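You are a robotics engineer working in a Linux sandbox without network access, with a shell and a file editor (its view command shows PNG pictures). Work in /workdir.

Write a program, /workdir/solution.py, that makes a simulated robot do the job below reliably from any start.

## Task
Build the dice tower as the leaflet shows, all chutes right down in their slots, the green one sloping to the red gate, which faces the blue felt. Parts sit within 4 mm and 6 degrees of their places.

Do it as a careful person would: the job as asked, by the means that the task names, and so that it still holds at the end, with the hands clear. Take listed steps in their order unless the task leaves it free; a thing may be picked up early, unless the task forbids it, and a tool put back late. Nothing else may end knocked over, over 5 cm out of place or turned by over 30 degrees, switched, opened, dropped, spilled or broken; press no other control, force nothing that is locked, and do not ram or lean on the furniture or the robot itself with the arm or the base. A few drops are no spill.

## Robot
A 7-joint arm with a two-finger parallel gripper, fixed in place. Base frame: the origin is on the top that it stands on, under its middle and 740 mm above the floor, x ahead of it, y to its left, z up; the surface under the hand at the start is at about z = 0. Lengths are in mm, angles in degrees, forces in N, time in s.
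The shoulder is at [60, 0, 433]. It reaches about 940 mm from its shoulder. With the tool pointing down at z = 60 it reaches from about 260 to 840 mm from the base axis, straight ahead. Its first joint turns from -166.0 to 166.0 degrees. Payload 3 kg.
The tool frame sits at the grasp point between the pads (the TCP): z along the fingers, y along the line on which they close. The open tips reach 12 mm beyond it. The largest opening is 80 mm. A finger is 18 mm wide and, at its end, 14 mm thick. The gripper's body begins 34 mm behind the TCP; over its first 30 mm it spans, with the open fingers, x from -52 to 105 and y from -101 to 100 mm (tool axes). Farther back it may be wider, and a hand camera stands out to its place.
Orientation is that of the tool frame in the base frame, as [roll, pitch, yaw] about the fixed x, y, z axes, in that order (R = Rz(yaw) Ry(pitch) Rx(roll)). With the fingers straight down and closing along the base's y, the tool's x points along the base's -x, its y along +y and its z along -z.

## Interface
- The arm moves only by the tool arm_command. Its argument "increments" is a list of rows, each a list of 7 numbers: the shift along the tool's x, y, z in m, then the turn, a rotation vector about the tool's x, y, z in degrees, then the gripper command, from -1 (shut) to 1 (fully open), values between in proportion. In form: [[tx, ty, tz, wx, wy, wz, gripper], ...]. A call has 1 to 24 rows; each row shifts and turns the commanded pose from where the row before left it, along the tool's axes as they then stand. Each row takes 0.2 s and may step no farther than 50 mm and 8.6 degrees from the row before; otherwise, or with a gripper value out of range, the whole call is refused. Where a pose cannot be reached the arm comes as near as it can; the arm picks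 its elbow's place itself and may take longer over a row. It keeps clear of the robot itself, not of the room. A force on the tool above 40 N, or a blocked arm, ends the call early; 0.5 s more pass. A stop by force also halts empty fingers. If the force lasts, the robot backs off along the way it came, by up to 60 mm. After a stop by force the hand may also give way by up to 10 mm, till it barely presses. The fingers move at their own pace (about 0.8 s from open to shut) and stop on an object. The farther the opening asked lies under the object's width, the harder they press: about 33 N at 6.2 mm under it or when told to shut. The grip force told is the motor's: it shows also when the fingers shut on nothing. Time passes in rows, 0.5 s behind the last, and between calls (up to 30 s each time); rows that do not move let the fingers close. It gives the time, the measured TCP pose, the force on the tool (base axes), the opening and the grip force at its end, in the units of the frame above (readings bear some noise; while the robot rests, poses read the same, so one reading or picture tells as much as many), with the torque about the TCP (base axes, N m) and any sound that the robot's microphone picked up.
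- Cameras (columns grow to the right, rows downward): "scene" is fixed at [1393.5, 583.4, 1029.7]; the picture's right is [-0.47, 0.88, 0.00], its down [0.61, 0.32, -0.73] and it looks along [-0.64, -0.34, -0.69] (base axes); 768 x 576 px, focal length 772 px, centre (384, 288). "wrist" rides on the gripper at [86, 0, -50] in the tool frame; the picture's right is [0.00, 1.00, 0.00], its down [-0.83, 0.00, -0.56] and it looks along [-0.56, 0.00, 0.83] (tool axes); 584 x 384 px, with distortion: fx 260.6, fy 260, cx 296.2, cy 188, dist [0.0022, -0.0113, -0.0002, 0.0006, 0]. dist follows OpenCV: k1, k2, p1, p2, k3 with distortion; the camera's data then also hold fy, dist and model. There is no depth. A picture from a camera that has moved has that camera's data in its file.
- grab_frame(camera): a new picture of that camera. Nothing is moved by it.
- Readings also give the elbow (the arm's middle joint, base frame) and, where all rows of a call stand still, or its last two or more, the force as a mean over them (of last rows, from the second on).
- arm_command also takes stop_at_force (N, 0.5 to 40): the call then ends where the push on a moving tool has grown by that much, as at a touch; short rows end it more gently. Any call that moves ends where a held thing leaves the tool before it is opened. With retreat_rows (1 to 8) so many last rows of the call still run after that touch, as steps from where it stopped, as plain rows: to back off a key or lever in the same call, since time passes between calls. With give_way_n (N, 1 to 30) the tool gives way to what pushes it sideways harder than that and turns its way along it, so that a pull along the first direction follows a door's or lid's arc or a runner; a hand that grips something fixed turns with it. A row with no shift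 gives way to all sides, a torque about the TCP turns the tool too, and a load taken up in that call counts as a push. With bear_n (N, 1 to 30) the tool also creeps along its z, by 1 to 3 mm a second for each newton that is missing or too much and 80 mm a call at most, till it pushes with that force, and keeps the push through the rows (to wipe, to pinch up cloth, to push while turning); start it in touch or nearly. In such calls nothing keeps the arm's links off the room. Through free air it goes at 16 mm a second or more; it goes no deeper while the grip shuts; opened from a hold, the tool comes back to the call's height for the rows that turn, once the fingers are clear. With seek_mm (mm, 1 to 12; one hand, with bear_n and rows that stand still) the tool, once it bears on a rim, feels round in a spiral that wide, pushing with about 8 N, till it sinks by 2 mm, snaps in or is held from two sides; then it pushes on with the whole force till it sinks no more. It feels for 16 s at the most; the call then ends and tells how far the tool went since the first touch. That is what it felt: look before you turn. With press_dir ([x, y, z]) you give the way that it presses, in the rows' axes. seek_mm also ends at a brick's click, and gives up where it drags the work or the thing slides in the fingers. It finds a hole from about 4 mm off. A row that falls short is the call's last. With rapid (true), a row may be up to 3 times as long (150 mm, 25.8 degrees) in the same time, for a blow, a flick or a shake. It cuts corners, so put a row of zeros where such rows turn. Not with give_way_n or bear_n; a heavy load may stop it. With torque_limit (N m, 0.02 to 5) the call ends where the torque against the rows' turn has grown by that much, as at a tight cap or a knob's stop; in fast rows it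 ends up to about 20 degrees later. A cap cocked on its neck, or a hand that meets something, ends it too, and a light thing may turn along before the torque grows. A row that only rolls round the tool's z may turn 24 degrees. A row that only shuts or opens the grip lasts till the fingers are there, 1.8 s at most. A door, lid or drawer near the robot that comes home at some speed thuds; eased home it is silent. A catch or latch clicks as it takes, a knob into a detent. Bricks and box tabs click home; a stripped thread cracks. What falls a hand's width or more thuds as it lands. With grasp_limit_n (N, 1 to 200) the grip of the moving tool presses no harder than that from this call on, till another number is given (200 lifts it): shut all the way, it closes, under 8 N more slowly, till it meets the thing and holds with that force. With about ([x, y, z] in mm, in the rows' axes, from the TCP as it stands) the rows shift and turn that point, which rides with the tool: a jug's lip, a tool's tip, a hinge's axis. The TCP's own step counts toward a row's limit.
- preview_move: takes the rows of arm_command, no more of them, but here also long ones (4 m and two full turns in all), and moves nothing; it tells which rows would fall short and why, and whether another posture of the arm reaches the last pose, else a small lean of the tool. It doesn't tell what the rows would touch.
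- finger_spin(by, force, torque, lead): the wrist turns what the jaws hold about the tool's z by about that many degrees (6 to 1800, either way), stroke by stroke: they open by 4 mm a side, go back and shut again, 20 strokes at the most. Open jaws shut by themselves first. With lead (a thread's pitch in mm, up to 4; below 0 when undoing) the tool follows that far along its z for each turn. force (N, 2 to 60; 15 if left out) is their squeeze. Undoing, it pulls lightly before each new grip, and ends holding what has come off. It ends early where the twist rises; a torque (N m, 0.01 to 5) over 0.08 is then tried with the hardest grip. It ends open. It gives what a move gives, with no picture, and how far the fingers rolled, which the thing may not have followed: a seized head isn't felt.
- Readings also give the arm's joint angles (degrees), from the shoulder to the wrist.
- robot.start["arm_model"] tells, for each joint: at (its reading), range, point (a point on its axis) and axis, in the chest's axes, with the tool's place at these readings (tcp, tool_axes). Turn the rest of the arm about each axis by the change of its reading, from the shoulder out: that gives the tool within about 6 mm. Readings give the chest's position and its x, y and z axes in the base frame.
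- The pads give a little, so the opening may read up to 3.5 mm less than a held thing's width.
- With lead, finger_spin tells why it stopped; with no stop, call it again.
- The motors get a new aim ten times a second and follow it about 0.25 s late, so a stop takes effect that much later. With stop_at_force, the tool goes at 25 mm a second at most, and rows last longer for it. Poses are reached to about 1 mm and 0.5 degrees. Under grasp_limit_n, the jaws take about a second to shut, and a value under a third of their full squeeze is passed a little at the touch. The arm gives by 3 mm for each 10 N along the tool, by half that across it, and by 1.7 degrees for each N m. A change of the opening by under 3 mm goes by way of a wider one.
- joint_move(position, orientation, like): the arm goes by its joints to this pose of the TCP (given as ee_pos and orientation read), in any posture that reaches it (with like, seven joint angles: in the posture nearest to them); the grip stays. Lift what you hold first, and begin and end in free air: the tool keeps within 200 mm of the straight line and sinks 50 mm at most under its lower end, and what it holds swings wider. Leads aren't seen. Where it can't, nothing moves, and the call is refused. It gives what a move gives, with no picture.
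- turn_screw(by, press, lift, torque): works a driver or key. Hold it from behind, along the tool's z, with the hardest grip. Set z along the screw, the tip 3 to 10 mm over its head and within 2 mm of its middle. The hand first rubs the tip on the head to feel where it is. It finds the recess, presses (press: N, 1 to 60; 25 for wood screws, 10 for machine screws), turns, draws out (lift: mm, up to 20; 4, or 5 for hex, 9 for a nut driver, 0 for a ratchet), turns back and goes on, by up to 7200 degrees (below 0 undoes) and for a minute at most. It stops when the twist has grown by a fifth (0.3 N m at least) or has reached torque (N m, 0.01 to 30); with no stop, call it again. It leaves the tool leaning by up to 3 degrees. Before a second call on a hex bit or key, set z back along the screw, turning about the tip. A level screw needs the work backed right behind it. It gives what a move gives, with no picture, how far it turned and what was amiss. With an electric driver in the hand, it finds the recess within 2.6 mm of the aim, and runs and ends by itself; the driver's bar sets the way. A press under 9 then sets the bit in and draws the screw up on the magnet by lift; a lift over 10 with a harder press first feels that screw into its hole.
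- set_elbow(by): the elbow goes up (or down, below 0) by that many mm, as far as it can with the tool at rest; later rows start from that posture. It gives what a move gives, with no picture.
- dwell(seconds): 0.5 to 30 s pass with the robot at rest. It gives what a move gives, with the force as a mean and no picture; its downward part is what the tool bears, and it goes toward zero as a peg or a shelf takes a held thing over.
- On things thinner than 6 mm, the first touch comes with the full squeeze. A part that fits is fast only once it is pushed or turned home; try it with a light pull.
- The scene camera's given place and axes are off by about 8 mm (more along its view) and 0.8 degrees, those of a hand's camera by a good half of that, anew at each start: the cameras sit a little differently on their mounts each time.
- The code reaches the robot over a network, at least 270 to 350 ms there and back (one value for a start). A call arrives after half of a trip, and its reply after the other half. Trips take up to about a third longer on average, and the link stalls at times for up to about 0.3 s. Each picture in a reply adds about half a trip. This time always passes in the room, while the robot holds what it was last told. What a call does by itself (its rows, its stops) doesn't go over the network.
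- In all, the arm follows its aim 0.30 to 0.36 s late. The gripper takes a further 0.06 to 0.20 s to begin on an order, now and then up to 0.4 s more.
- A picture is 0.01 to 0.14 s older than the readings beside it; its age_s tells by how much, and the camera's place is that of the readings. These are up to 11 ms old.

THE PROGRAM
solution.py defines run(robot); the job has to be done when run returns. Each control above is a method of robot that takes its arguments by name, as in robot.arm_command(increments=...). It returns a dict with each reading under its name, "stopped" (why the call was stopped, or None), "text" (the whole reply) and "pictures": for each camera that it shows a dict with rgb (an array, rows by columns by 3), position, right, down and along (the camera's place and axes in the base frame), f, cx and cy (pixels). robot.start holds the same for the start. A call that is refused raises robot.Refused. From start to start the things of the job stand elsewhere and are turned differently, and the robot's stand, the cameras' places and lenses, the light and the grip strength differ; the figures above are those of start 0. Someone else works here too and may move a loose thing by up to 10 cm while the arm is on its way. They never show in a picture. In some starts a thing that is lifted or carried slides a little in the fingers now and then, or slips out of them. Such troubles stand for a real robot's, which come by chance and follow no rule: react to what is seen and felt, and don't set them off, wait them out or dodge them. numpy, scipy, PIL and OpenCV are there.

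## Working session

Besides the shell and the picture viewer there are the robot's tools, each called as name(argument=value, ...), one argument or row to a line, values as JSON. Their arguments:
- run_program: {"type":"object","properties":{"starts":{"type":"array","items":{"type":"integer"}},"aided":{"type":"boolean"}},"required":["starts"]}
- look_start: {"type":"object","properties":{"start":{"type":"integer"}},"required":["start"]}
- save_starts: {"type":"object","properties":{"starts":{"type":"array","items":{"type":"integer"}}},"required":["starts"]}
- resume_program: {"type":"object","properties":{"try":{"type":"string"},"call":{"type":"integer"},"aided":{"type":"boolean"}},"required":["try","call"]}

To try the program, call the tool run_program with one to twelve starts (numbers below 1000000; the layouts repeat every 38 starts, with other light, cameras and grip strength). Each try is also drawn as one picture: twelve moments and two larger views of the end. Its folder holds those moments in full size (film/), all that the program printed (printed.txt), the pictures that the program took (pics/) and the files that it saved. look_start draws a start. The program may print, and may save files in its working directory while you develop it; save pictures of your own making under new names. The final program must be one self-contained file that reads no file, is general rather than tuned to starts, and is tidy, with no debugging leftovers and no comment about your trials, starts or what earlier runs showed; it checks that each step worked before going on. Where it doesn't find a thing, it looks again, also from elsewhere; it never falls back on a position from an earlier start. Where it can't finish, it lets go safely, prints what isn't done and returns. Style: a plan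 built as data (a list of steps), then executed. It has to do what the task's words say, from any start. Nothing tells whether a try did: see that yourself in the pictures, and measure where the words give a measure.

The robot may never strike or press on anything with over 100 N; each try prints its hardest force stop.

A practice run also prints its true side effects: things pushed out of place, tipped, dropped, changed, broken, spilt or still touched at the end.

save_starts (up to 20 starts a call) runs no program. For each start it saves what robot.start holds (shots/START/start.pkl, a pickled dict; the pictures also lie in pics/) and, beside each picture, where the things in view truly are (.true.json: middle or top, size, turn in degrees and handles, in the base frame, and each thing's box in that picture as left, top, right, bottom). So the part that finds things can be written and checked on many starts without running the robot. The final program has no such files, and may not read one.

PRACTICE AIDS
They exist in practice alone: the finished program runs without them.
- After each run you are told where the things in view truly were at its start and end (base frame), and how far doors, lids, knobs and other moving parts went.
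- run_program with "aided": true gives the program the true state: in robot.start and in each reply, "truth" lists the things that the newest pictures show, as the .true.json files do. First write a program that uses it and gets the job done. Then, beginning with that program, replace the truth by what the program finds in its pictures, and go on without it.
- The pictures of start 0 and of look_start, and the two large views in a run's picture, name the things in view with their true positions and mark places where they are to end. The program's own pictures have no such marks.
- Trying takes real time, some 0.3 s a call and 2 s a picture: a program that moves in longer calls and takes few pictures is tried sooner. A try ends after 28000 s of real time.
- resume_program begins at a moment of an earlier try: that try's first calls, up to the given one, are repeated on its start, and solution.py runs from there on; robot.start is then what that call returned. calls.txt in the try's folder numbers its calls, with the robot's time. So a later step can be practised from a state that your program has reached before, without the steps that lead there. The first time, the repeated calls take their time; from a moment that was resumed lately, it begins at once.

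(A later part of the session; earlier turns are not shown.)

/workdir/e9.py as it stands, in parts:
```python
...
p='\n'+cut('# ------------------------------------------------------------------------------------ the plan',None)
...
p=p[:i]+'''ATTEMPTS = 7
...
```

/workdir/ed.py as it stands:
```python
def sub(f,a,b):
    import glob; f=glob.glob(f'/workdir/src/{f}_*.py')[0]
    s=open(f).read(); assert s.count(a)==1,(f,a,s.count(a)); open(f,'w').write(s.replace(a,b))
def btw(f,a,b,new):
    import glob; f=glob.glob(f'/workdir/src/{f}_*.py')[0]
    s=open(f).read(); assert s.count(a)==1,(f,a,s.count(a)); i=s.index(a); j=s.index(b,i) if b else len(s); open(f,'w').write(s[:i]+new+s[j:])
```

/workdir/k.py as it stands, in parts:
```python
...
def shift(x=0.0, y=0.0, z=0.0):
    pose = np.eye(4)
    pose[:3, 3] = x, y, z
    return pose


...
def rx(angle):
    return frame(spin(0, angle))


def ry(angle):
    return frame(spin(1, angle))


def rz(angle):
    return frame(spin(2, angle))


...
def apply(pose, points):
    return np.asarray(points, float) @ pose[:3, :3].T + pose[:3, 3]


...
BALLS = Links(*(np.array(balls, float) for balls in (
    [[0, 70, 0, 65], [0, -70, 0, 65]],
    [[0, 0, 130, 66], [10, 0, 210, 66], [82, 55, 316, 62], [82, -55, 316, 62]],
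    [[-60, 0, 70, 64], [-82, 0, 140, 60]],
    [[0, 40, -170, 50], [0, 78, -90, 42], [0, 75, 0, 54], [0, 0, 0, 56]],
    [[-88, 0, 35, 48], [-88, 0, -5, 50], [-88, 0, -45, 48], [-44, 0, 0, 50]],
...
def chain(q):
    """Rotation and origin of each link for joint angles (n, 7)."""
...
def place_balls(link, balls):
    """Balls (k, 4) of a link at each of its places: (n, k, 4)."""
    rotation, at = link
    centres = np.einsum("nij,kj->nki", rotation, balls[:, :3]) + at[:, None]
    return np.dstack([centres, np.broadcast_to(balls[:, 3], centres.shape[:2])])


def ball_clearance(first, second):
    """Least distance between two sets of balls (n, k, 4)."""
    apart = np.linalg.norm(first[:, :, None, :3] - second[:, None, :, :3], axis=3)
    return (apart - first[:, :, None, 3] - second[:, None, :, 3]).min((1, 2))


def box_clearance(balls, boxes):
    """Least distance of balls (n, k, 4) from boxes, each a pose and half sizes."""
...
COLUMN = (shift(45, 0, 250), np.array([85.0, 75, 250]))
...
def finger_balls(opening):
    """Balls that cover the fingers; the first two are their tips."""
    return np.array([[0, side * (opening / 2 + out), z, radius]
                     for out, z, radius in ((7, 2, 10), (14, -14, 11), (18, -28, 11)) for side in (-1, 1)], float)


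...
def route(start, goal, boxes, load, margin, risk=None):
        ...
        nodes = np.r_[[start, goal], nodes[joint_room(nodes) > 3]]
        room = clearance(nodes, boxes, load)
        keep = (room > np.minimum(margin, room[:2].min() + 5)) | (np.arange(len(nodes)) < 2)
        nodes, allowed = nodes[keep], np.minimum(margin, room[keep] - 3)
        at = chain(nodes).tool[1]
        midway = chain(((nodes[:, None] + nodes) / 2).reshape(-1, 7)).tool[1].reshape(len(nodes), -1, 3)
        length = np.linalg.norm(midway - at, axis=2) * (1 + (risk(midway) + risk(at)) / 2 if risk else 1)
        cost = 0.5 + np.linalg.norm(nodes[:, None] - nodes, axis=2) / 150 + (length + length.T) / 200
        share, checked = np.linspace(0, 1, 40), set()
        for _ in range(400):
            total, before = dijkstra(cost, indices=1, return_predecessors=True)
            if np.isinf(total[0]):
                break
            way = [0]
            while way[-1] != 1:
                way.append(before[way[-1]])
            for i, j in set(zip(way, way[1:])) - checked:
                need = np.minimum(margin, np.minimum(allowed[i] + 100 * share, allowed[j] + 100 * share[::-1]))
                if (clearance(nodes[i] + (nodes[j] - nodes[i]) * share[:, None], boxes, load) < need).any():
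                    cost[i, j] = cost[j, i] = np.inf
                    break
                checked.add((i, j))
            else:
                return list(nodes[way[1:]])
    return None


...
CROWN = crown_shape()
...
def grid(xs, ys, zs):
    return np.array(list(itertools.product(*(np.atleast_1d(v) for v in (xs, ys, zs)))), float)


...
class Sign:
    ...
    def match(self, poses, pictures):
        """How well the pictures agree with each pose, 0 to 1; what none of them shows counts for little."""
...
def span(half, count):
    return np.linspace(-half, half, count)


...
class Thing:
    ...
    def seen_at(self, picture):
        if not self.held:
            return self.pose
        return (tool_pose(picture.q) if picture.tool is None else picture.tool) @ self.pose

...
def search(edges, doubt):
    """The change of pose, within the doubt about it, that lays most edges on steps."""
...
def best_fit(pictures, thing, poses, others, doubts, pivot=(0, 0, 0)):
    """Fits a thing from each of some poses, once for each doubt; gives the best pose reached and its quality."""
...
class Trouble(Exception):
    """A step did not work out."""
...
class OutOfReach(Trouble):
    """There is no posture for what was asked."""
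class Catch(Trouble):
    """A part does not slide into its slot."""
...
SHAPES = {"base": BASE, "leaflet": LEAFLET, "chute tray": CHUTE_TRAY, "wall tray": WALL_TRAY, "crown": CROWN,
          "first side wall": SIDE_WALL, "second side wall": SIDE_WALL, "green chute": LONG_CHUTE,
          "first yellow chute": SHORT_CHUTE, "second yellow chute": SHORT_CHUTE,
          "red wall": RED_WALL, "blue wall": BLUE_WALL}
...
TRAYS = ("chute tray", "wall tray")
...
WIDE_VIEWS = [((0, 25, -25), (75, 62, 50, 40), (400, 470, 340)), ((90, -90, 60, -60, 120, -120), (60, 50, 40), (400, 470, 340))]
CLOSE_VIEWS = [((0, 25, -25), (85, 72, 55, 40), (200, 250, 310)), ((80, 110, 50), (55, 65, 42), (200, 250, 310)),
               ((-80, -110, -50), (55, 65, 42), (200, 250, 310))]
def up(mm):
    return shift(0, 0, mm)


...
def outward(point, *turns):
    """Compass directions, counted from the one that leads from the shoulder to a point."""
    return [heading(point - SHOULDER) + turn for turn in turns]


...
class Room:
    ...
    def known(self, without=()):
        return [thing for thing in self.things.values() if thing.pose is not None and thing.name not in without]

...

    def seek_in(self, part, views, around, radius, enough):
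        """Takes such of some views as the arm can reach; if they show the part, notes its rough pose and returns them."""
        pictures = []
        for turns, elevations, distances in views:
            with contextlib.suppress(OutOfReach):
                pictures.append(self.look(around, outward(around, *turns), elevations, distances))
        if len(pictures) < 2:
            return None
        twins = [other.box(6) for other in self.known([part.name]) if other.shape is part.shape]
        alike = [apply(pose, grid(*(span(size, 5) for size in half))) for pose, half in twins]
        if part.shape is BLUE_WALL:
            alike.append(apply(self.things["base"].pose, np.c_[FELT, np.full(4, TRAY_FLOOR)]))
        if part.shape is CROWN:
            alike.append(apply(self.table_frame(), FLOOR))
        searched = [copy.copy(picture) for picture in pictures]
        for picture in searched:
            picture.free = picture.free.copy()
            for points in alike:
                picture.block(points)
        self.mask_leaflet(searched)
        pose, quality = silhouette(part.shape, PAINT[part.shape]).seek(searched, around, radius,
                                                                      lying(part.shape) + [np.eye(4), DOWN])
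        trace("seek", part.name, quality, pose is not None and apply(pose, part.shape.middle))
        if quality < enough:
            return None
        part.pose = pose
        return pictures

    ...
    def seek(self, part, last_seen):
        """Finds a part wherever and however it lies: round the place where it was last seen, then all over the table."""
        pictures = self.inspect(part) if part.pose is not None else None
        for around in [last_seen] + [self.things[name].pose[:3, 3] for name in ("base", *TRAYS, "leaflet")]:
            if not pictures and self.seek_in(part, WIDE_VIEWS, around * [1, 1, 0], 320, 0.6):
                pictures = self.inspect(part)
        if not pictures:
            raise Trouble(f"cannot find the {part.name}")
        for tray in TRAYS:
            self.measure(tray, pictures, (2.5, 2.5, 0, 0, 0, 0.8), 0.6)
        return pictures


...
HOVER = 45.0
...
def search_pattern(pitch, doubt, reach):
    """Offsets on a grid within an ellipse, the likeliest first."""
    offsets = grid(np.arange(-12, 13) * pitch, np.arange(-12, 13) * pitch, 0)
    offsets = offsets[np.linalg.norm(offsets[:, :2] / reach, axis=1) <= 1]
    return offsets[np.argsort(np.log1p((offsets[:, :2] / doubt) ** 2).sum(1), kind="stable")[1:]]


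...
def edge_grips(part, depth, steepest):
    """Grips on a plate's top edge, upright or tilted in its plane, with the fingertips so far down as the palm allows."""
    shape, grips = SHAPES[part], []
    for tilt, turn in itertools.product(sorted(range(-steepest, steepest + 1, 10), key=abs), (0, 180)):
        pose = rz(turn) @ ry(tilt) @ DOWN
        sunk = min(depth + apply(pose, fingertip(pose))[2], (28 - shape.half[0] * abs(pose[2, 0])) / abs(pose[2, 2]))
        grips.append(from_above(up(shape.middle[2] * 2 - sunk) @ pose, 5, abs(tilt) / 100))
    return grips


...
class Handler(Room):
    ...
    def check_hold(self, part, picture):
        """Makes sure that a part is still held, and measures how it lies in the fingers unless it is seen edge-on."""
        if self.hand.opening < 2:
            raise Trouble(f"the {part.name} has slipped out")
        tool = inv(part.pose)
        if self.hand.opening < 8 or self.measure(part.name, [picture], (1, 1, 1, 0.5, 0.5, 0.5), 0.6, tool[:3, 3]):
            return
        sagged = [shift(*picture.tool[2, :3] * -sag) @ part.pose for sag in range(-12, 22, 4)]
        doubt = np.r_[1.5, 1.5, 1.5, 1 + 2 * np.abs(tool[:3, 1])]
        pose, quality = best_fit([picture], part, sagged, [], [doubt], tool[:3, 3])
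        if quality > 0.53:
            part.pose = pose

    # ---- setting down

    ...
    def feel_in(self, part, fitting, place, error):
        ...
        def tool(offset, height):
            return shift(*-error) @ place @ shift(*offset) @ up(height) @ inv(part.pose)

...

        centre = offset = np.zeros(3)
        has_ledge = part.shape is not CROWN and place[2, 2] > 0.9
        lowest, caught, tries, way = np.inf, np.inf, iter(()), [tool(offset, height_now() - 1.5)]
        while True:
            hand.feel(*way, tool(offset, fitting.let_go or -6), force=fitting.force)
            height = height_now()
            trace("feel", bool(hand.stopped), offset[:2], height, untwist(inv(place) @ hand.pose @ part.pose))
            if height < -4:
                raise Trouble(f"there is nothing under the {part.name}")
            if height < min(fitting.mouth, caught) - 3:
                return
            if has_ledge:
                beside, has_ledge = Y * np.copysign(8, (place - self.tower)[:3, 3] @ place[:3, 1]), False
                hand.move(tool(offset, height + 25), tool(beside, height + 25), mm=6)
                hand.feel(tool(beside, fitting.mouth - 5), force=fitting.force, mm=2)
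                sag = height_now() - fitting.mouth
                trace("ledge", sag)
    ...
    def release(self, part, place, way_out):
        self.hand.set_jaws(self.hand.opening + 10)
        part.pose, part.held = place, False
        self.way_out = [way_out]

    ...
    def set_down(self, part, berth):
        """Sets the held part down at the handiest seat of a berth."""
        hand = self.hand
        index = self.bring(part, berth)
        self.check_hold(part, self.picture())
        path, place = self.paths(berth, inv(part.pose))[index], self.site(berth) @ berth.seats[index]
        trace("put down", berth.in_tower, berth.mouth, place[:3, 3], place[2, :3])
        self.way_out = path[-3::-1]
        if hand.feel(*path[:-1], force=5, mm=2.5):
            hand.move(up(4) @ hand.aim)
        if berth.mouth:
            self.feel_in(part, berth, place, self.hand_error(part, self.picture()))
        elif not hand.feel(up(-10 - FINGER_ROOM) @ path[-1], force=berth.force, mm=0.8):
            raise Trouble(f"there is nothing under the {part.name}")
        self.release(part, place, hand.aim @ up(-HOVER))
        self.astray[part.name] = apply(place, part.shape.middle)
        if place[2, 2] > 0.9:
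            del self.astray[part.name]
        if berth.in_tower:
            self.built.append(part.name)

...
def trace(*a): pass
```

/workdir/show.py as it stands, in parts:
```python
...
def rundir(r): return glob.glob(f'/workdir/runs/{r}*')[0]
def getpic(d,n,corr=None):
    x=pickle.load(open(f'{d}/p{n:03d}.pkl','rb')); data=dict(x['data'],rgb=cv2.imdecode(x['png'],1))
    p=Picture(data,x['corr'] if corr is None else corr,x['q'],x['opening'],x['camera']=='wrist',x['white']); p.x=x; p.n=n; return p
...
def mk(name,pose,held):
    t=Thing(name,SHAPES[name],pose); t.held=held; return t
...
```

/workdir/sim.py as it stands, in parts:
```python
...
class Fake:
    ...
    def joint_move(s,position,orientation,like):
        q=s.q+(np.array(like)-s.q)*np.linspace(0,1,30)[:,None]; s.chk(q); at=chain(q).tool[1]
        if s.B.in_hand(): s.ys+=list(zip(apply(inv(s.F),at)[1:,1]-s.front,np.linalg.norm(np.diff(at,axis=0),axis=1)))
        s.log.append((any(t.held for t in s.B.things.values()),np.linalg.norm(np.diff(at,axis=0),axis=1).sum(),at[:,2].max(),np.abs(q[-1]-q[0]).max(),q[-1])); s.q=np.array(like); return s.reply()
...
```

```bash
cd /workdir && cat > t_ref.py <<'EOF'
from k import *
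import glob,re
np.set_printoptions(precision=0,suppress=True,linewidth=200)
def meas(a,b):
    q=a+(b-a)*np.linspace(0,1,20)[:,None]; L=chain(q); sh,u,e,f,w=map(place_balls,L[:-1],BALLS); t=place_balls(L.tool,np.r_[BALLS.tool,finger_balls(5)])
    return np.array([box_clearance(t,[COLUMN]).min(),box_clearance(w,[COLUMN]).min(),box_clearance(f,[COLUMN]).min(),ball_clearance(t,np.hstack([sh,u,e])).min(),ball_clearance(t,f[:,:2]).min(),ball_clearance(t,f[:,2:3]).min(),ball_clearance(np.hstack([f,w]),np.hstack([sh,u])).min()])
ok=[]
for f in glob.glob('runs/0[23]*/trace.txt'):
    last=None
    for l in open(f):
        m=re.search(r'REFUSED joint_move.*moved \[(.*?)\] \[(.*?)\]',l)
        if m:
            a,b=(np.array(x.split(),float) for x in m.groups()); print(f[5:17],meas(a,b),meas(a,a),a,b); last=None
        m=re.match(r'\[(\d+)\]   hop \[(.*?)\]',l)
        if m:
            q=np.array(m[2].split(),float)
            if last and last[0]==int(m[1])-1: ok.append(meas(last[1],q))
            last=(int(m[1]),q)
ok=np.array(ok); print(len(ok)); print(np.percentile(ok,[0,.2,1,5,20],axis=0))
EOF
timeout 300 python3 t_ref.py; grep -h -o "row [0-9]*: the arm would[^;]*\|row [0-9]*: [a-z0-9 ]*limit[^;]*" runs/0[23]*/stops.txt | sed 's/row [0-9]*: //' | cut -c1-50 | sort | uniq -c
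```

```text
033_start129 [ 77.  52.  94. 114. 103.  21.  69.] [ 77.  52. 119. 114. 103.  21.  69.] [   6.  -13.    8.  167.  150.   -8. -178.] [  66.  -21.  -39.  169.   44.   -0. -107.]
033_start129 [166. 164. 187. 136.  90.  15. 119.] [166. 164. 187. 136.  90.  15. 119.] [ 104.  -32.  -72.  150.  117.  -21. -185.] [  75.   -8.  -46.  143.   74.    4. -140.]
033_start129 [292. 255. 222. 186.  87.  13. 127.] [292. 255. 273. 186.  87.  13. 138.] [ 120.  -34.  -82.  130.  107.  -24. -188.] [ 46.  16. -20. 135.  31.  29. -94.]
033_start129 [259. 216. 185. 171.  79.   4. 135.] [349. 318. 328. 171.  79.   4. 135.] [ 143.  -38.  -98.  110.  121.  -33. -209.] [ 106.  -22.  -68.  150.   61.   -3. -136.]
033_start129 [258. 227. 236. 192.  89.  12. 138.] [258. 227. 249. 192.  89.  12. 138.] [ 123.  -37.  -80.  136.  108.  -20. -190.] [  96.  -15.  -59.  137.   71.    6. -146.]
033_start129 [300. 279. 212. 179.  82.   6. 128.] [319. 279. 297. 179.  82.   6. 138.] [ 129.  -48.  -77.  122.  106.  -29. -200.] [  69.    8.  -38.  137.   35.   33. -102.]
024_start73/ [174. 248. 166. 150. 125.  34. 121.] [174. 248. 166. 150. 125.  34. 127.] [102.  21. -92. 151.  30.  71.  18.] [ 90. -13. -64. 141.   9.  64. -10.]
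026_start24/ [207. 216. 228. 192.  93.  22. 133.] [207. 216. 228. 192.  93.  34. 140.] [-55.  22.  49. 144.  95. -20.  10.] [-44.  36.  22. 115.  54.  45. -49.]
033_start124 [ 32. 113.   8.  19. 111.  22.  16.] [212. 224. 136. 247. 119.  27. 117.] [ 40.  -8.   5. 152.  -5.  38. -69.] [131. -66. -72. 170. -48.  91.  43.]
033_start124 [11. 44. 66. 63. 91. 11. 21.] [203. 168. 128. 193. 124.  31. 126.] [-31. -21.  18. 164.  30.  27. -75.] [-46.  28.  74. 171. 124. -23.  92.]
033_start131 [121.  99. 156. 114. 108.  22.  81.] [121.  99. 156. 114. 108.  28.  81.] [ 26. -14. -29. 159. 130.  -2. -28.] [ 42.  19. -32. 133.   1.  34. -74.]
025_start71/ [255. 222. 206. 213. 111.  28. 120.] [255. 222. 210. 213. 111.  34. 141.] [ 66. -17. -43. 146.  93.   2. -12.] [ 62.  17. -30. 135.   7.  40. -29.]
025_start71/ [196. 208. 183. 177.  84.   6. 110.] [196. 208. 183. 177.  84.   6. 111.] [  58.   18.  -70.  139. -140.  -30.  102.] [ 51.  24. -42. 122. -92.  13.  94.]
034_start136 [224. 203. 149. 186. 111.  34. 110.] [344. 290. 156. 238. 121.  34. 111.] [100.  21. -67. 137. -64.  20. -89.] [  73.   29.  -80.  143. -130.    2. -147.]
024_start75/ [215. 230. 203. 225. 112.  25. 134.] [215. 230. 203. 225. 112.  25. 134.] [  4.  30. -10. 147.  57.   6.  74.] [-17.  15.   4. 141.  60.  43. -27.]
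027_start109 [ 60.  80. 122.  54.  83.  17.  42.] [ 60.  80. 122.  54.  83.  17.  42.] [  66.  -33.  -80.  164.  121.  -29. -183.] [  74.  -25.  -49.  152.   91.  -12. -119.]
027_start109 [245. 187. 152. 197. 101.  22. 118.] [245. 187. 223. 197. 101.  34. 134.] [  76.  -24.  -54.  144.  123.  -12. -152.] [ 72.  -7. -43. 148.  -0.  28. -28.]
027_start109 [138. 174. 158. 223. 112.  27. 134.] [147. 174. 158. 223. 112.  34. 141.] [  23.   26.   -8.  155.   92.    4. -120.] [  7.   9.  10. 153. 123.  31. -69.]
029_start207 [121.  99. 156. 116. 108.  22.  83.] [121.  99. 156. 116. 108.  27.  83.] [ 24. -13. -28. 159. 131.  -2. -30.] [ 41.  19. -32. 133.   1.  34. -74.]
026_start85/ [109. 150.  73. 212. 105.  34.  82.] [109. 150.  73. 212. 105.  34.  82.] [ 15.  22. -15. 159. -90.  -6.  51.] [ 16.   7.   8. 157. -30.  27.  10.]
027_start101 [386. 386. 251. 223. 112.  22. 115.] [386. 386. 251. 249. 128.  34. 115.] [ -38.   30.   65.  122.  -15.   59. -146.] [-3. 73. 28. 70. 44. 51. 56.]
027_start111 [ 57. 102. 100. 189. 111.  33. 129.] [ 67. 103. 100. 189. 111.  34. 138.] [  63.   18.   -5.  163.   95.    2. -137.] [ 37.   8.   3. 163. 122.  39. -79.]
023_start69/ [ 87. 109. -10.  89. 106.  22. -33.] [131. 152.  31.  93. 106.  22.  37.] [-44.  62. 113. 162. -60.  70. -50.] [-46.  58.  96. 171. -78.  59. -45.]
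023_start69/ [ 86. 107. -15.  90. 108.  22. -33.] [130. 150.  32.  93. 108.  22.  39.] [-46.  59. 114. 163. -58.  67. -50.] [-47.  53.  98. 172. -76.  55. -45.]
023_start69/ [ 86. 108.   1.  84.  98.  23. -38.] [129. 154.  31.  86.  98.  23.  28.] [-36.  83. 108. 161. -71.  89. -41.] [-44.  84.  90. 171. -89.  84. -41.]
023_start69/ [ 86. 106. -17.  90. 108.  22. -32.] [129. 149.  32.  93. 108.  22.  39.] [-46.  58. 115. 163. -57.  66. -51.] [-47.  51.  99. 172. -75.  53. -45.]
033_start130 [ 89.  99. 140.  73.  89.  28.  50.] [ 89.  99. 140.  73.  89.  28.  50.] [  78.  -28.  -80.  162.  124.  -25. -170.] [  65.  -12.  -48.  158.   77.   -4. -122.]
033_start130 [220. 190. 148. 173.  98.  30. 126.] [220. 190. 214. 173.  98.  34. 137.] [  94.  -20.  -76.  148.  112.  -15. -163.] [ 53.   4. -15. 154.  29.  17. -74.]
034_start132 [ 41. 126.  57. 127. 111.  22.  12.] [165. 233. 135. 161. 111.  33. 117.] [-19. -10.  31. 154.  -6.  61. -78.] [ 25.  16.  57. 171. -32.  35.  22.]
034_start132 [  2.  96.  24. -12.  80.  34.  17.] [143. 193. 138. 125. 124.  34. 114.] [120. -48. -48. 153. -19.  74.  39.] [118. -93. -74. 168. -51. 113.  57.]
034_start132 [ 39. 125.  54. 129. 122.  34.  15.] [184. 257. 149. 154. 122.  34. 113.] [-33.  27. 101. 144. -26.  80. -14.] [ 29.  22.  56. 170. -35.  33.  36.]
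034_start132 [ 39. 125.  55. 103. 125.  34.  16.] [ 39. 125.  55. 135. 125.  34.  17.] [ 30.  22.  55. 170. -33.  33.  34.] [-14.  20.  96. 166. -42.  52.  27.]
2862
[[ 11.  42.  -0.  11.  61.   3.  14.]
 [ 24.  58.  17.  19.  61.   4.  25.]
 [ 36.  79.  40.  43.  84.   6.  33.]
 [ 83. 127.  69. 115.  93.  13.  64.]
 [157. 179. 123. 186. 107.  22. 111.]]
      6 the arm would meet the robot's body
      4 the force on the tool passed its limit at 40 N (th
```

```bash
cd /workdir && cat > e_d.py <<'EOF'
from ed import sub,btw
# (a)
sub('h','''    """Grips on a plate's top edge, upright or tilted in its plane, with the fingertips so far down as the palm allows."""
    shape, grips = SHAPES[part], []
    for tilt, turn in itertools.product(sorted(range(-steepest, steepest + 1, 10), key=abs), (0, 180)):
''','''    """Grips on a plate's top edge, upright or tilted in its plane, with the fingertips so far down as the palm allows.

    A tilt below 0 turns the wrist camera away from the plate's foot, so less of that is allowed.
    """
    shape, grips = SHAPES[part], []
    for tilt, turn in itertools.product(sorted(range(-min(steepest, 30), steepest + 1, 10), key=abs), (0, 180)):
''')
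sub('h','@ pose, 5, abs(tilt) / 100))','@ pose, 5, abs(tilt) / 100 + 0.1 * (tilt < -20)))')
# (b)
btw('g','    def seek_in(self','        twins = ','''    def views_of(self, point, views):
        """Takes such of some views of a point as the arm can reach."""
        pictures = []
        for turns, elevations, distances in views:
            with contextlib.suppress(OutOfReach):
                pictures.append(self.look(point, outward(point, *turns), elevations, distances))
        return pictures

    def seek_in(self, part, pictures, around, radius, enough):
        """The rough pose in which two or more pictures show a part's colour and outline, or None."""
        if len(pictures) < 2:
            return None
''')
btw('g','''        if quality < enough:
            return None
        part.pose = pose''','        if not pictures:\n            raise','''        return pose if quality > enough else None

    def inspect(self, part, point):
        """Measures from close by how a part lies near a point; returns the pictures, or None if it is not there.

        Its edges are tried both where its colour shows and, if it has a known pose, where it was left.
        """
        middle, pictures = part.shape.middle, self.views_of(point, CLOSE_VIEWS)
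        poses, enough, part.pose = [part.pose] * (part.pose is not None), 0.6, None
        rough = self.seek_in(part, pictures, point, 90, 0.72)
        if rough is not None:
            poses += [rough @ shift(*middle) @ turn @ shift(*-middle) for turn in (rx(0), rx(180), ry(180), rz(180))]
            enough = 0.52 if part.shape is CROWN else 0.6
        if not poses or len(pictures) < 2:
            return None
        pose, quality = best_fit(pictures, part, poses, self.known(), ([4] * 6, [2] * 6, [1] * 6), middle)
        trace("inspect", quality, apply(pose, middle), pose[2, :3])
        if quality < enough:
            return None
        part.pose = pose
        return pictures

    def seek(self, part, last_seen):
        """Finds a part wherever and however it lies: round the place where it was last seen, then all over the table."""
        pictures = None if part.pose is None else self.inspect(part, apply(part.pose, part.shape.middle))
        for place in [last_seen] + [self.things[name].pose[:3, 3] for name in ("base", *TRAYS, "leaflet")]:
            if not pictures:
                rough = self.seek_in(part, self.views_of(place * [1, 1, 0], WIDE_VIEWS), place, 320, 0.6)
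                pictures = None if rough is None else self.inspect(part, apply(rough, part.shape.middle))
''')
sub('i','''        self.release(part, place, hand.aim @ up(-HOVER))
''','''        if place[2, 2] < 0.9:
            place = hand.pose @ part.pose
        self.release(part, place, hand.aim @ up(-HOVER))
''')
# (c)
sub('h','''    """Offsets on a grid within an ellipse, the likeliest first."""
    offsets = grid(np.arange(-12, 13) * pitch, np.arange(-12, 13) * pitch, 0)
''','''    """Offsets within an ellipse on a grid that is denser in the middle, the likeliest first."""
    offsets = np.r_[grid(span(12, 25), span(12, 25), 0), grid(span(1.5, 4), span(1.5, 4), 0)] * pitch
''')
# (d)
sub('i','''            if height < -4:
                raise Trouble(f"there is nothing under the {part.name}")''','''            if height < -4:
                raise Catch(f"there is nothing under the {part.name}")''')
sub('i','''        doubt = np.r_[1.5, 1.5, 1.5, 1 + 2 * np.abs(tool[:3, 1])]
        pose, quality = best_fit([picture], part, sagged, [], [doubt], tool[:3, 3])
''','''        swung = [ry(angle) @ part.pose for angle in span(40, 10)]
        doubt = np.r_[1.5, 1.5, 1.5, 1 + 2 * np.abs(tool[:3, 1])]
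        for poses, doubts in ((sagged, [doubt]), (swung, [2 * doubt, doubt])):
            pose, quality = best_fit([picture], part, poses, [], doubts, tool[:3, 3])
            if quality > 0.53:
                part.pose = pose
                return
''')
sub('i','''                return
        if quality > 0.53:
            part.pose = pose
''','''                return
''')
# (e)
sub('c','''                need = np.minimum(margin, np.minimum(allowed[i] + 100 * share, allowed[j] + 100 * share[::-1]))
''','''                need = np.minimum(margin, np.minimum(allowed[i] + growth, allowed[j] + growth[::-1]))
''')
sub('c','''        share, checked = np.linspace(0, 1, 40), set()
''','''        share, growth, checked = np.linspace(0, 1, 40), np.linspace(0, margin / 0.3, 40), set()
''')
EOF
python3 e_d.py && python3 dev.py && cp final_v11.py solution.py && grep -h "\] inspect" runs/0{27,33,34}*/trace.txt | awk '{print $3}' | sort | uniq -c | tr '\n' ' '; cat > t_ins.py <<'EOF'
from show import *
import k
np.set_printoptions(precision=1,suppress=True,linewidth=200)
k.trace=print
class R(Handler):
    def __init__(s,P):
        s.P=list(P); s.things={n:mk(n,*v) for n,v in P[0].x['things'].items()}; s.racked=set(); s.built=[]
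    def look(s,*a):
        if not s.P: raise OutOfReach()
        return s.P.pop(0)
for r,ns in (('034_start140',(94,95,96)),('034_start142',(96,97,98))):
    d=rundir(r); B=R([getpic(d,n) for n in ns]); c=B.things['crown']; c.pose=up(-7)@c.pose
    print(r,bool(B.inspect(c,apply(c.pose,c.shape.middle))))
d=rundir('034_start136'); p=getpic(d,59); B=R([p]); c=B.things['green chute']
class H: opening=72
B.hand=H; print(apply(c.seen_at(p),c.shape.middle)); B.check_hold(c,p); print(apply(c.seen_at(p),c.shape.middle),np.degrees(np.arccos(c.seen_at(p)[2,2])),[t for t in p.x['truth'] if 'long' in t['name']])
EOF
python3 t_ins.py
```

```text
      1 0.07       1 0.09       1 0.11       5 0.12       2 0.14       1 0.15       2 0.16       1 0.17       2 0.24       1 0.25       1 0.26       1 0.30       2 0.32       2 0.33       4 0.34       1 0.35       2 0.36       2 0.37       1 0.38       1 0.39       2 0.40       3 0.41       3 0.42       4 0.45       3 0.46       2 0.47       1 0.48       1 0.49       1 0.50       1 0.52       1 0.56       1 0.57       1 0.59       4 0.60       3 0.63       3 0.64       2 0.65       1 0.66       4 0.67       4 0.68       4 0.69       4 0.70       5 0.71       3 0.72       4 0.73       4 0.74       3 0.75      13 0.76      19 0.77      13 0.78       9 0.79       2 0.80       5 0.81      16 0.82       6 0.83       6 0.84       3 0.85       4 0.86       6 0.88       2 0.89       1 0.90 seek crown 0.6348545850172342 [549.   18.3  58.4]
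inspect 0.7251826234799579 [549.1  23.8  39. ] [ 1.  0. -0.]
034_start140 True
seek crown 0.712857848490745 [385.7 410.4  82.1]
inspect 0.6715032483666078 [352.7 405.7  39.4] [-1. -0.  0.]
034_start142 True
[338.  -16.2  91.8]
[333.7 -10.9  94.8] 29.199424341954167 [{'name': 'long chute', 'centre': [333.0, -11.0, 94.0], 'size': [74.0, 5.0, 68.0], 'yaw': -143.0, 'tilt': 28, 'foot_top_z': [63.0, 125.0]}]
```

```bash
cd /workdir && ls && diff -r src src_v11 | head -300; cmp solution.py final_v11.py && echo same
```

```text
ba.py
ba2.py
ba3.py
cal1.py
cal2.py
col.py
cr.py
dev.py
dev_tail.py
drop_tail.py
dset.py
e1.py
e1.txt
e10.py
e11.py
e12.py
e13.py
e14.py
e15.py
e2.py
e2.txt
e3.py
e4.py
e5.py
e6.py
e7.py
e8.py
e9.py
e_a.py
e_b.py
e_c.py
e_d.py
ease.py
ease2.py
ease3.py
ed.py
exp1.py
fallen.pkl
final.py
final_v11.py
final_v7.py
fit0.py
he13.npy
he24.npy
held.pkl
held_set.py
k.py
layouts.pkl
lib0.py
mk.sh
mont.py
multi.py
o1.txt
o2.txt
old
pics
pv.py
rawpic.py
reach.py
rep.py
rep2.py
rs_real.txt
rsim.py
runs
shots
show.py
sim.py
sim_a.txt
sim_b.txt
slides.py
solution.py
src
src_v1
src_v10
src_v11
src_v2
src_v3
src_v4
src_v5
src_v6
src_v7
src_v8
src_v9
st.py
start0
strip.py
t1.py
t2.py
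t200.py
t3.py
t4.py
t5.py
t6.py
t7.py
t8.py
t9.py
t_base.py
t_crown.py
t_cs.py
t_cv.py
t_d2.py
t_d3.py
t_diag.py
t_ins.py
t_leaf.py
t_leaf2.py
t_leaf3.py
t_leaf4.py
t_leaf5.py
t_n2.py
t_nw.py
t_ref.py
t_right.py
t_seek.py
t_slide.py
t_spot.py
t_st.py
t_tilt.py
t_tray.py
t_tray2.py
t_tray3.py
t_v.py
t_white.py
t_white2.py
tab.py
top.py
top2.py
util.py
v
wf.py
diff -r src/c_plan.py src_v11/c_plan.py
125c125
<         share, growth, checked = np.linspace(0, 1, 40), np.linspace(0, margin / 0.3, 40), set()
---
>         share, checked = np.linspace(0, 1, 40), set()
134c134
<                 need = np.minimum(margin, np.minimum(allowed[i] + growth, allowed[j] + growth[::-1]))
---
>                 need = np.minimum(margin, np.minimum(allowed[i] + 100 * share, allowed[j] + 100 * share[::-1]))
diff -r src/g_room.py src_v11/g_room.py
298,299c298,299
<     def views_of(self, point, views):
<         """Takes such of some views of a point as the arm can reach."""
---
>     def seek_in(self, part, views, around, radius, enough):
>         """Takes such of some views as the arm can reach; if they show the part, notes its rough pose and returns them."""
303,307c303
<                 pictures.append(self.look(point, outward(point, *turns), elevations, distances))
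<         return pictures
< 
<     def seek_in(self, part, pictures, around, radius, enough):
<         """The rough pose in which two or more pictures show a part's colour and outline, or None."""
---
>                 pictures.append(self.look(around, outward(around, *turns), elevations, distances))
325,341d320
<         return pose if quality > enough else None
< 
<     def inspect(self, part, point):
<         """Measures from close by how a part lies near a point; returns the pictures, or None if it is not there.
< 
<         Its edges are tried both where its colour shows and, if it has a known pose, where it was left.
<         """
<         middle, pictures = part.shape.middle, self.views_of(point, CLOSE_VIEWS)
<         poses, enough, part.pose = [part.pose] * (part.pose is not None), 0.6, None
<         rough = self.seek_in(part, pictures, point, 90, 0.72)
<         if rough is not None:
<             poses += [rough @ shift(*middle) @ turn @ shift(*-middle) for turn in (rx(0), rx(180), ry(180), rz(180))]
<             enough = 0.52 if part.shape is CROWN else 0.6
<         if not poses or len(pictures) < 2:
<             return None
<         pose, quality = best_fit(pictures, part, poses, self.known(), ([4] * 6, [2] * 6, [1] * 6), middle)
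<         trace("inspect", quality, apply(pose, middle), pose[2, :3])
346a326,338
>     def inspect(self, part):
>         """Measures from close by how a part lies; returns the pictures, or None and forgets its pose if it isn't there."""
>         middle = part.shape.middle
>         pictures = self.seek_in(part, CLOSE_VIEWS, apply(part.pose, middle), 90, 0.72)
>         if pictures:
>             turned = [part.pose @ shift(*middle) @ turn @ shift(*-middle) for turn in (rx(0), rx(180), ry(180), rz(180))]
>             part.pose, quality = best_fit(pictures, part, turned, self.known([part.name]), ([4] * 6, [2] * 6, [1] * 6), middle)
>             trace("inspect", quality, apply(part.pose, middle), part.pose[2, :3])
>             if quality > 0.55:
>                 return pictures
>         part.pose = None
>         return None
> 
349,353c341,344
<         pictures = None if part.pose is None else self.inspect(part, apply(part.pose, part.shape.middle))
<         for place in [last_seen] + [self.things[name].pose[:3, 3] for name in ("base", *TRAYS, "leaflet")]:
<             if not pictures:
<                 rough = self.seek_in(part, self.views_of(place * [1, 1, 0], WIDE_VIEWS), place, 320, 0.6)
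<                 pictures = None if rough is None else self.inspect(part, apply(rough, part.shape.middle))
---
>         pictures = self.inspect(part) if part.pose is not None else None
>         for around in [last_seen] + [self.things[name].pose[:3, 3] for name in ("base", *TRAYS, "leaflet")]:
>             if not pictures and self.seek_in(part, WIDE_VIEWS, around * [1, 1, 0], 320, 0.6):
>                 pictures = self.inspect(part)
diff -r src/h_grips.py src_v11/h_grips.py
28,29c28,29
<     """Offsets within an ellipse on a grid that is denser in the middle, the likeliest first."""
<     offsets = np.r_[grid(span(12, 25), span(12, 25), 0), grid(span(1.5, 4), span(1.5, 4), 0)] * pitch
---
>     """Offsets on a grid within an ellipse, the likeliest first."""
>     offsets = grid(np.arange(-12, 13) * pitch, np.arange(-12, 13) * pitch, 0)
62,65c62
<     """Grips on a plate's top edge, upright or tilted in its plane, with the fingertips so far down as the palm allows.
< 
<     A tilt below 0 turns the wrist camera away from the plate's foot, so less of that is allowed.
<     """
---
>     """Grips on a plate's top edge, upright or tilted in its plane, with the fingertips so far down as the palm allows."""
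67c64
<     for tilt, turn in itertools.product(sorted(range(-min(steepest, 30), steepest + 1, 10), key=abs), (0, 180)):
---
>     for tilt, turn in itertools.product(sorted(range(-steepest, steepest + 1, 10), key=abs), (0, 180)):
70c67
<         grips.append(from_above(up(shape.middle[2] * 2 - sunk) @ pose, 5, abs(tilt) / 100 + 0.1 * (tilt < -20)))
---
>         grips.append(from_above(up(shape.middle[2] * 2 - sunk) @ pose, 5, abs(tilt) / 100))
diff -r src/i_handle.py src_v11/i_handle.py
140d139
<         swung = [ry(angle) @ part.pose for angle in span(40, 10)]
142,146c141,143
<         for poses, doubts in ((sagged, [doubt]), (swung, [2 * doubt, doubt])):
<             pose, quality = best_fit([picture], part, poses, [], doubts, tool[:3, 3])
<             if quality > 0.53:
<                 part.pose = pose
<                 return
---
>         pose, quality = best_fit([picture], part, sagged, [], [doubt], tool[:3, 3])
>         if quality > 0.53:
>             part.pose = pose
176c173
<                 raise Catch(f"there is nothing under the {part.name}")
---
>                 raise Trouble(f"there is nothing under the {part.name}")
276,277d272
<         if place[2, 2] < 0.9:
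<             place = hand.pose @ part.pose
same
```

```bash
cd /workdir && cat dev.py final.py sim.py; nproc
```

```text
"""dev.py [last step] [run folder, step to resume]"""
import sys,glob,base64,pickle,os
src=''.join(open(f).read() for f in sorted(glob.glob('/workdir/src/[a-z]_*.py')))
open('/workdir/k.py','w').write(src+'\ndef trace(*a): pass\n')
last=int(sys.argv[1]) if len(sys.argv)>1 else 99
tail=open('/workdir/dev_tail.py').read()+f'\n_LAST={last}\n'
if len(sys.argv)>3:
    d=glob.glob(f'/workdir/runs/{sys.argv[2]}*')[0]; raw=open(f'{d}/ck{sys.argv[3]}.pkl','rb').read()
    if len(sys.argv)>4:
        import re
        ck=pickle.loads(raw); x=pickle.load(open(f'{d}/p{int(sys.argv[4]):03d}.pkl','rb'))
        ck['calls']=int(re.search(r'\[(\d+)\] pic %s '%sys.argv[4],open(d+'/trace.txt').read())[1]); ck['pics']=int(sys.argv[4]); ck['aim']=x['pose']; ck['jaws']=-1. if x['opening']<13 else x['opening']/40-1
        for n,(pose,held) in x['things'].items():
            if held: ck['d'].setdefault('slots',{})[n]=ck['things'][n]['pose']; ck['d']['racked'].discard(n)
            ck['things'][n].update(pose=pose,held=held)
        if 'CALL' in os.environ: ck['calls']=int(os.environ['CALL']); ck['aim']=None
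        raw=pickle.dumps(ck)
    tail+=f'_RESUME=pickle.loads(base64.b64decode({base64.b64encode(raw)!r}))\n'
    if int(d.split('/')[-1][:3])<=15 and int(sys.argv[3])>=5: tail+='_OFF=1\n'
    print('resume',d,'call',pickle.loads(raw)['calls'])
else: tail+='_RESUME=None\n'
tail+=f'_PATCH={os.environ.get("PATCH","")!r}\n'
tail+=f'_DROP={os.environ.get("DROP",0)}\n'
open('/workdir/solution.py','w').write(src+tail)
compile(src+tail,'s','exec')
"""final.py: builds the clean solution.py"""
import glob,re,ast
src=''.join(open(f).read() for f in sorted(glob.glob('/workdir/src/[a-z]_*.py')))
src=''.join(l for l in src.splitlines(True) if not re.match(r'\s*trace\(.*\)\s*$',l))
assert 'trace' not in src
src=re.sub(r'\n{4,}','\n\n\n',src)
src=re.sub(r'\n\n\n(    )',r'\n\n\1',src)
tree=ast.parse(src)
names=[n.id for n in ast.walk(tree) if isinstance(n,ast.Name) and isinstance(n.ctx,ast.Load)]+[n.attr for n in ast.walk(tree) if isinstance(n,ast.Attribute)]
for n in ast.walk(tree):
    if isinstance(n,(ast.FunctionDef,ast.ClassDef)) and n.name not in names and not n.name.startswith('__') and n.name!='run': print('unused def',n.name)
    if isinstance(n,ast.Name) and isinstance(n.ctx,ast.Store) and n.id not in names and n.id!='_': print('unused name',n.id,n.lineno)
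    if isinstance(n,ast.FunctionDef):
        loads={m.id for m in ast.walk(n) if isinstance(m,ast.Name) and isinstance(m.ctx,ast.Load)}
        for m in ast.walk(n):
            if isinstance(m,ast.Name) and isinstance(m.ctx,ast.Store) and m.id not in loads and m.id!='_': print('unused local',n.name,m.id,m.lineno)
        for a in n.args.args:
            if a.arg not in loads and a.arg!='self': print('unused arg',n.name,a.arg)
open('/workdir/solution.py','w').write(src)
print(len(src.splitlines()),'lines; longest',max(map(len,src.splitlines())))
"""offline: the whole plan with a fake robot and perfect vision; reports the motion"""
import k
from ease import *
class Fake:
    class Refused(Exception): pass
    def __init__(s,n):
        s.start=pickle.load(open(f'shots/{n}/start.pkl','rb')); s.q=np.array(s.start['joint angles']); s.w=80; s.log=[]; s.B=None; s.n=n
        a=L[n]['a']; F=rz(a); lf=apply(inv(F),L[n]['leaflet'][:3,3]); ch=apply(inv(F),L[n]['chute tray'][:3,3])
        s.walls=[(F@shift(0,lf[1]+280+2000),np.full(3,2000.)),(F@shift(ch[0]-470-2000),np.full(3,2000.))]; s.wall=999; s.F=F; s.front=lf[1]-520; s.over=-999; s.jr=999; s.ys=[]
    def reply(s):
        p=tool_pose(s.q); s.chk(s.q[None])
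        return {'ee_pos':p[:3,3],'orientation':Rotation.from_matrix(p[:3,:3]).as_euler('xyz',degrees=True),'joint angles':s.q,'grip_width':s.w,'stopped':None}
    def chk(s,q):
        links=chain(q); tool=links.tool
        for l,b in zip(links,BALLS): s.wall=min(s.wall,box_clearance(place_balls(l,b),s.walls).min())
        if any(t.held for t in s.B.things.values()): s.over=max(s.over,(s.front-apply(inv(s.F),tool[1])[:,1]).max())
        s.jr=min(s.jr,joint_room(q).min())
    def arm_command(s,increments,**kw):
        p=tool_pose(s.q)
        for r in increments:
            p=p@twist(np.r_[np.array(r[:3])*1000,r[3:6]]); s.q=track([s.q],p,20)[0][0]; s.w=max((r[6]+1)*40,s.thick); s.chk(s.q[None])
        return s.reply()
    def joint_move(s,position,orientation,like):
        q=s.q+(np.array(like)-s.q)*np.linspace(0,1,30)[:,None]; s.chk(q); at=chain(q).tool[1]
        if s.B.in_hand(): s.ys+=list(zip(apply(inv(s.F),at)[1:,1]-s.front,np.linalg.norm(np.diff(at,axis=0),axis=1)))
        s.log.append((any(t.held for t in s.B.things.values()),np.linalg.norm(np.diff(at,axis=0),axis=1).sum(),at[:,2].max(),np.abs(q[-1]-q[0]).max(),q[-1])); s.q=np.array(like); return s.reply()
    def dwell(s,seconds): return s.reply()
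class P: pass
class Sim(Builder):
    def picture(s,*a):
        p=P(); p.tool=s.hand.pose; p.white=0; return p
    def measure(s,*a,**kw): return True
    def locate(s,name): s.overview(apply(s.things[name].pose,s.things[name].shape.middle)); return []
    def spot_crown(s,*a): return True
    def check_hold(s,*a): pass
    def press_home(s,*a): s.leave()
    def check_crown(s,*a): s.leave()
    def feel_in(s,part,f,place,error): s.hand.move(place@up(f.let_go)@inv(part.pose))
k.fit=lambda *a,**kw: Fit(.9,1,0,0)
k.best_fit=lambda pics,thing,poses,*a,**kw: (poses[0],.9)
k.calibrate=lambda *a: [1]
notes=[]
k.trace=lambda *a: notes.append(a) if a[0] in('reach','slide base') else None
for n in map(int,sys.argv[1:] if __name__=='__main__' else []):
    R_=Fake(n); B=setup(n,Sim,R_); R_.B=B; R_.thick=5; t0=time.time(); notes.clear()
    rng=np.random.default_rng(n)
    B.hand.hop(np.r_[heading(B.tower[:3,3]-SHOULDER),RAISED]); B.margin=25.; out=''
    for st in PLAN[1:]:
        R_.thick=11 if 'crown' in st.title else 5; R_.log.clear()
        try: st.action(B,*st.arguments)
        except Trouble as e: out+=f' !!{st.title}: {e}'; break
        c=[l for l in R_.log if l[0]]
        if c: out+=' |%d %4.0f z%3.0f j%3.0f'%(len(c),sum(l[1] for l in c),max(l[2] for l in c),sum(l[3] for l in c))
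        elif R_.log: out+=' |(%d)'%len(R_.log)
    print('%2d'%n,'wall %3.0f over %4.0f jr %2.0f near %4.0f %4.0f'%(R_.wall,R_.over,R_.jr,sum(l for y,l in R_.ys if y<110),sum(l for y,l in R_.ys if y<160)),out,'%.0fs'%(time.time()-t0),[(a[1][[0,1,5]].round().tolist() if a[0]!='reach' else round(float(a[1]),2)) for a in notes],flush=True)
2
```

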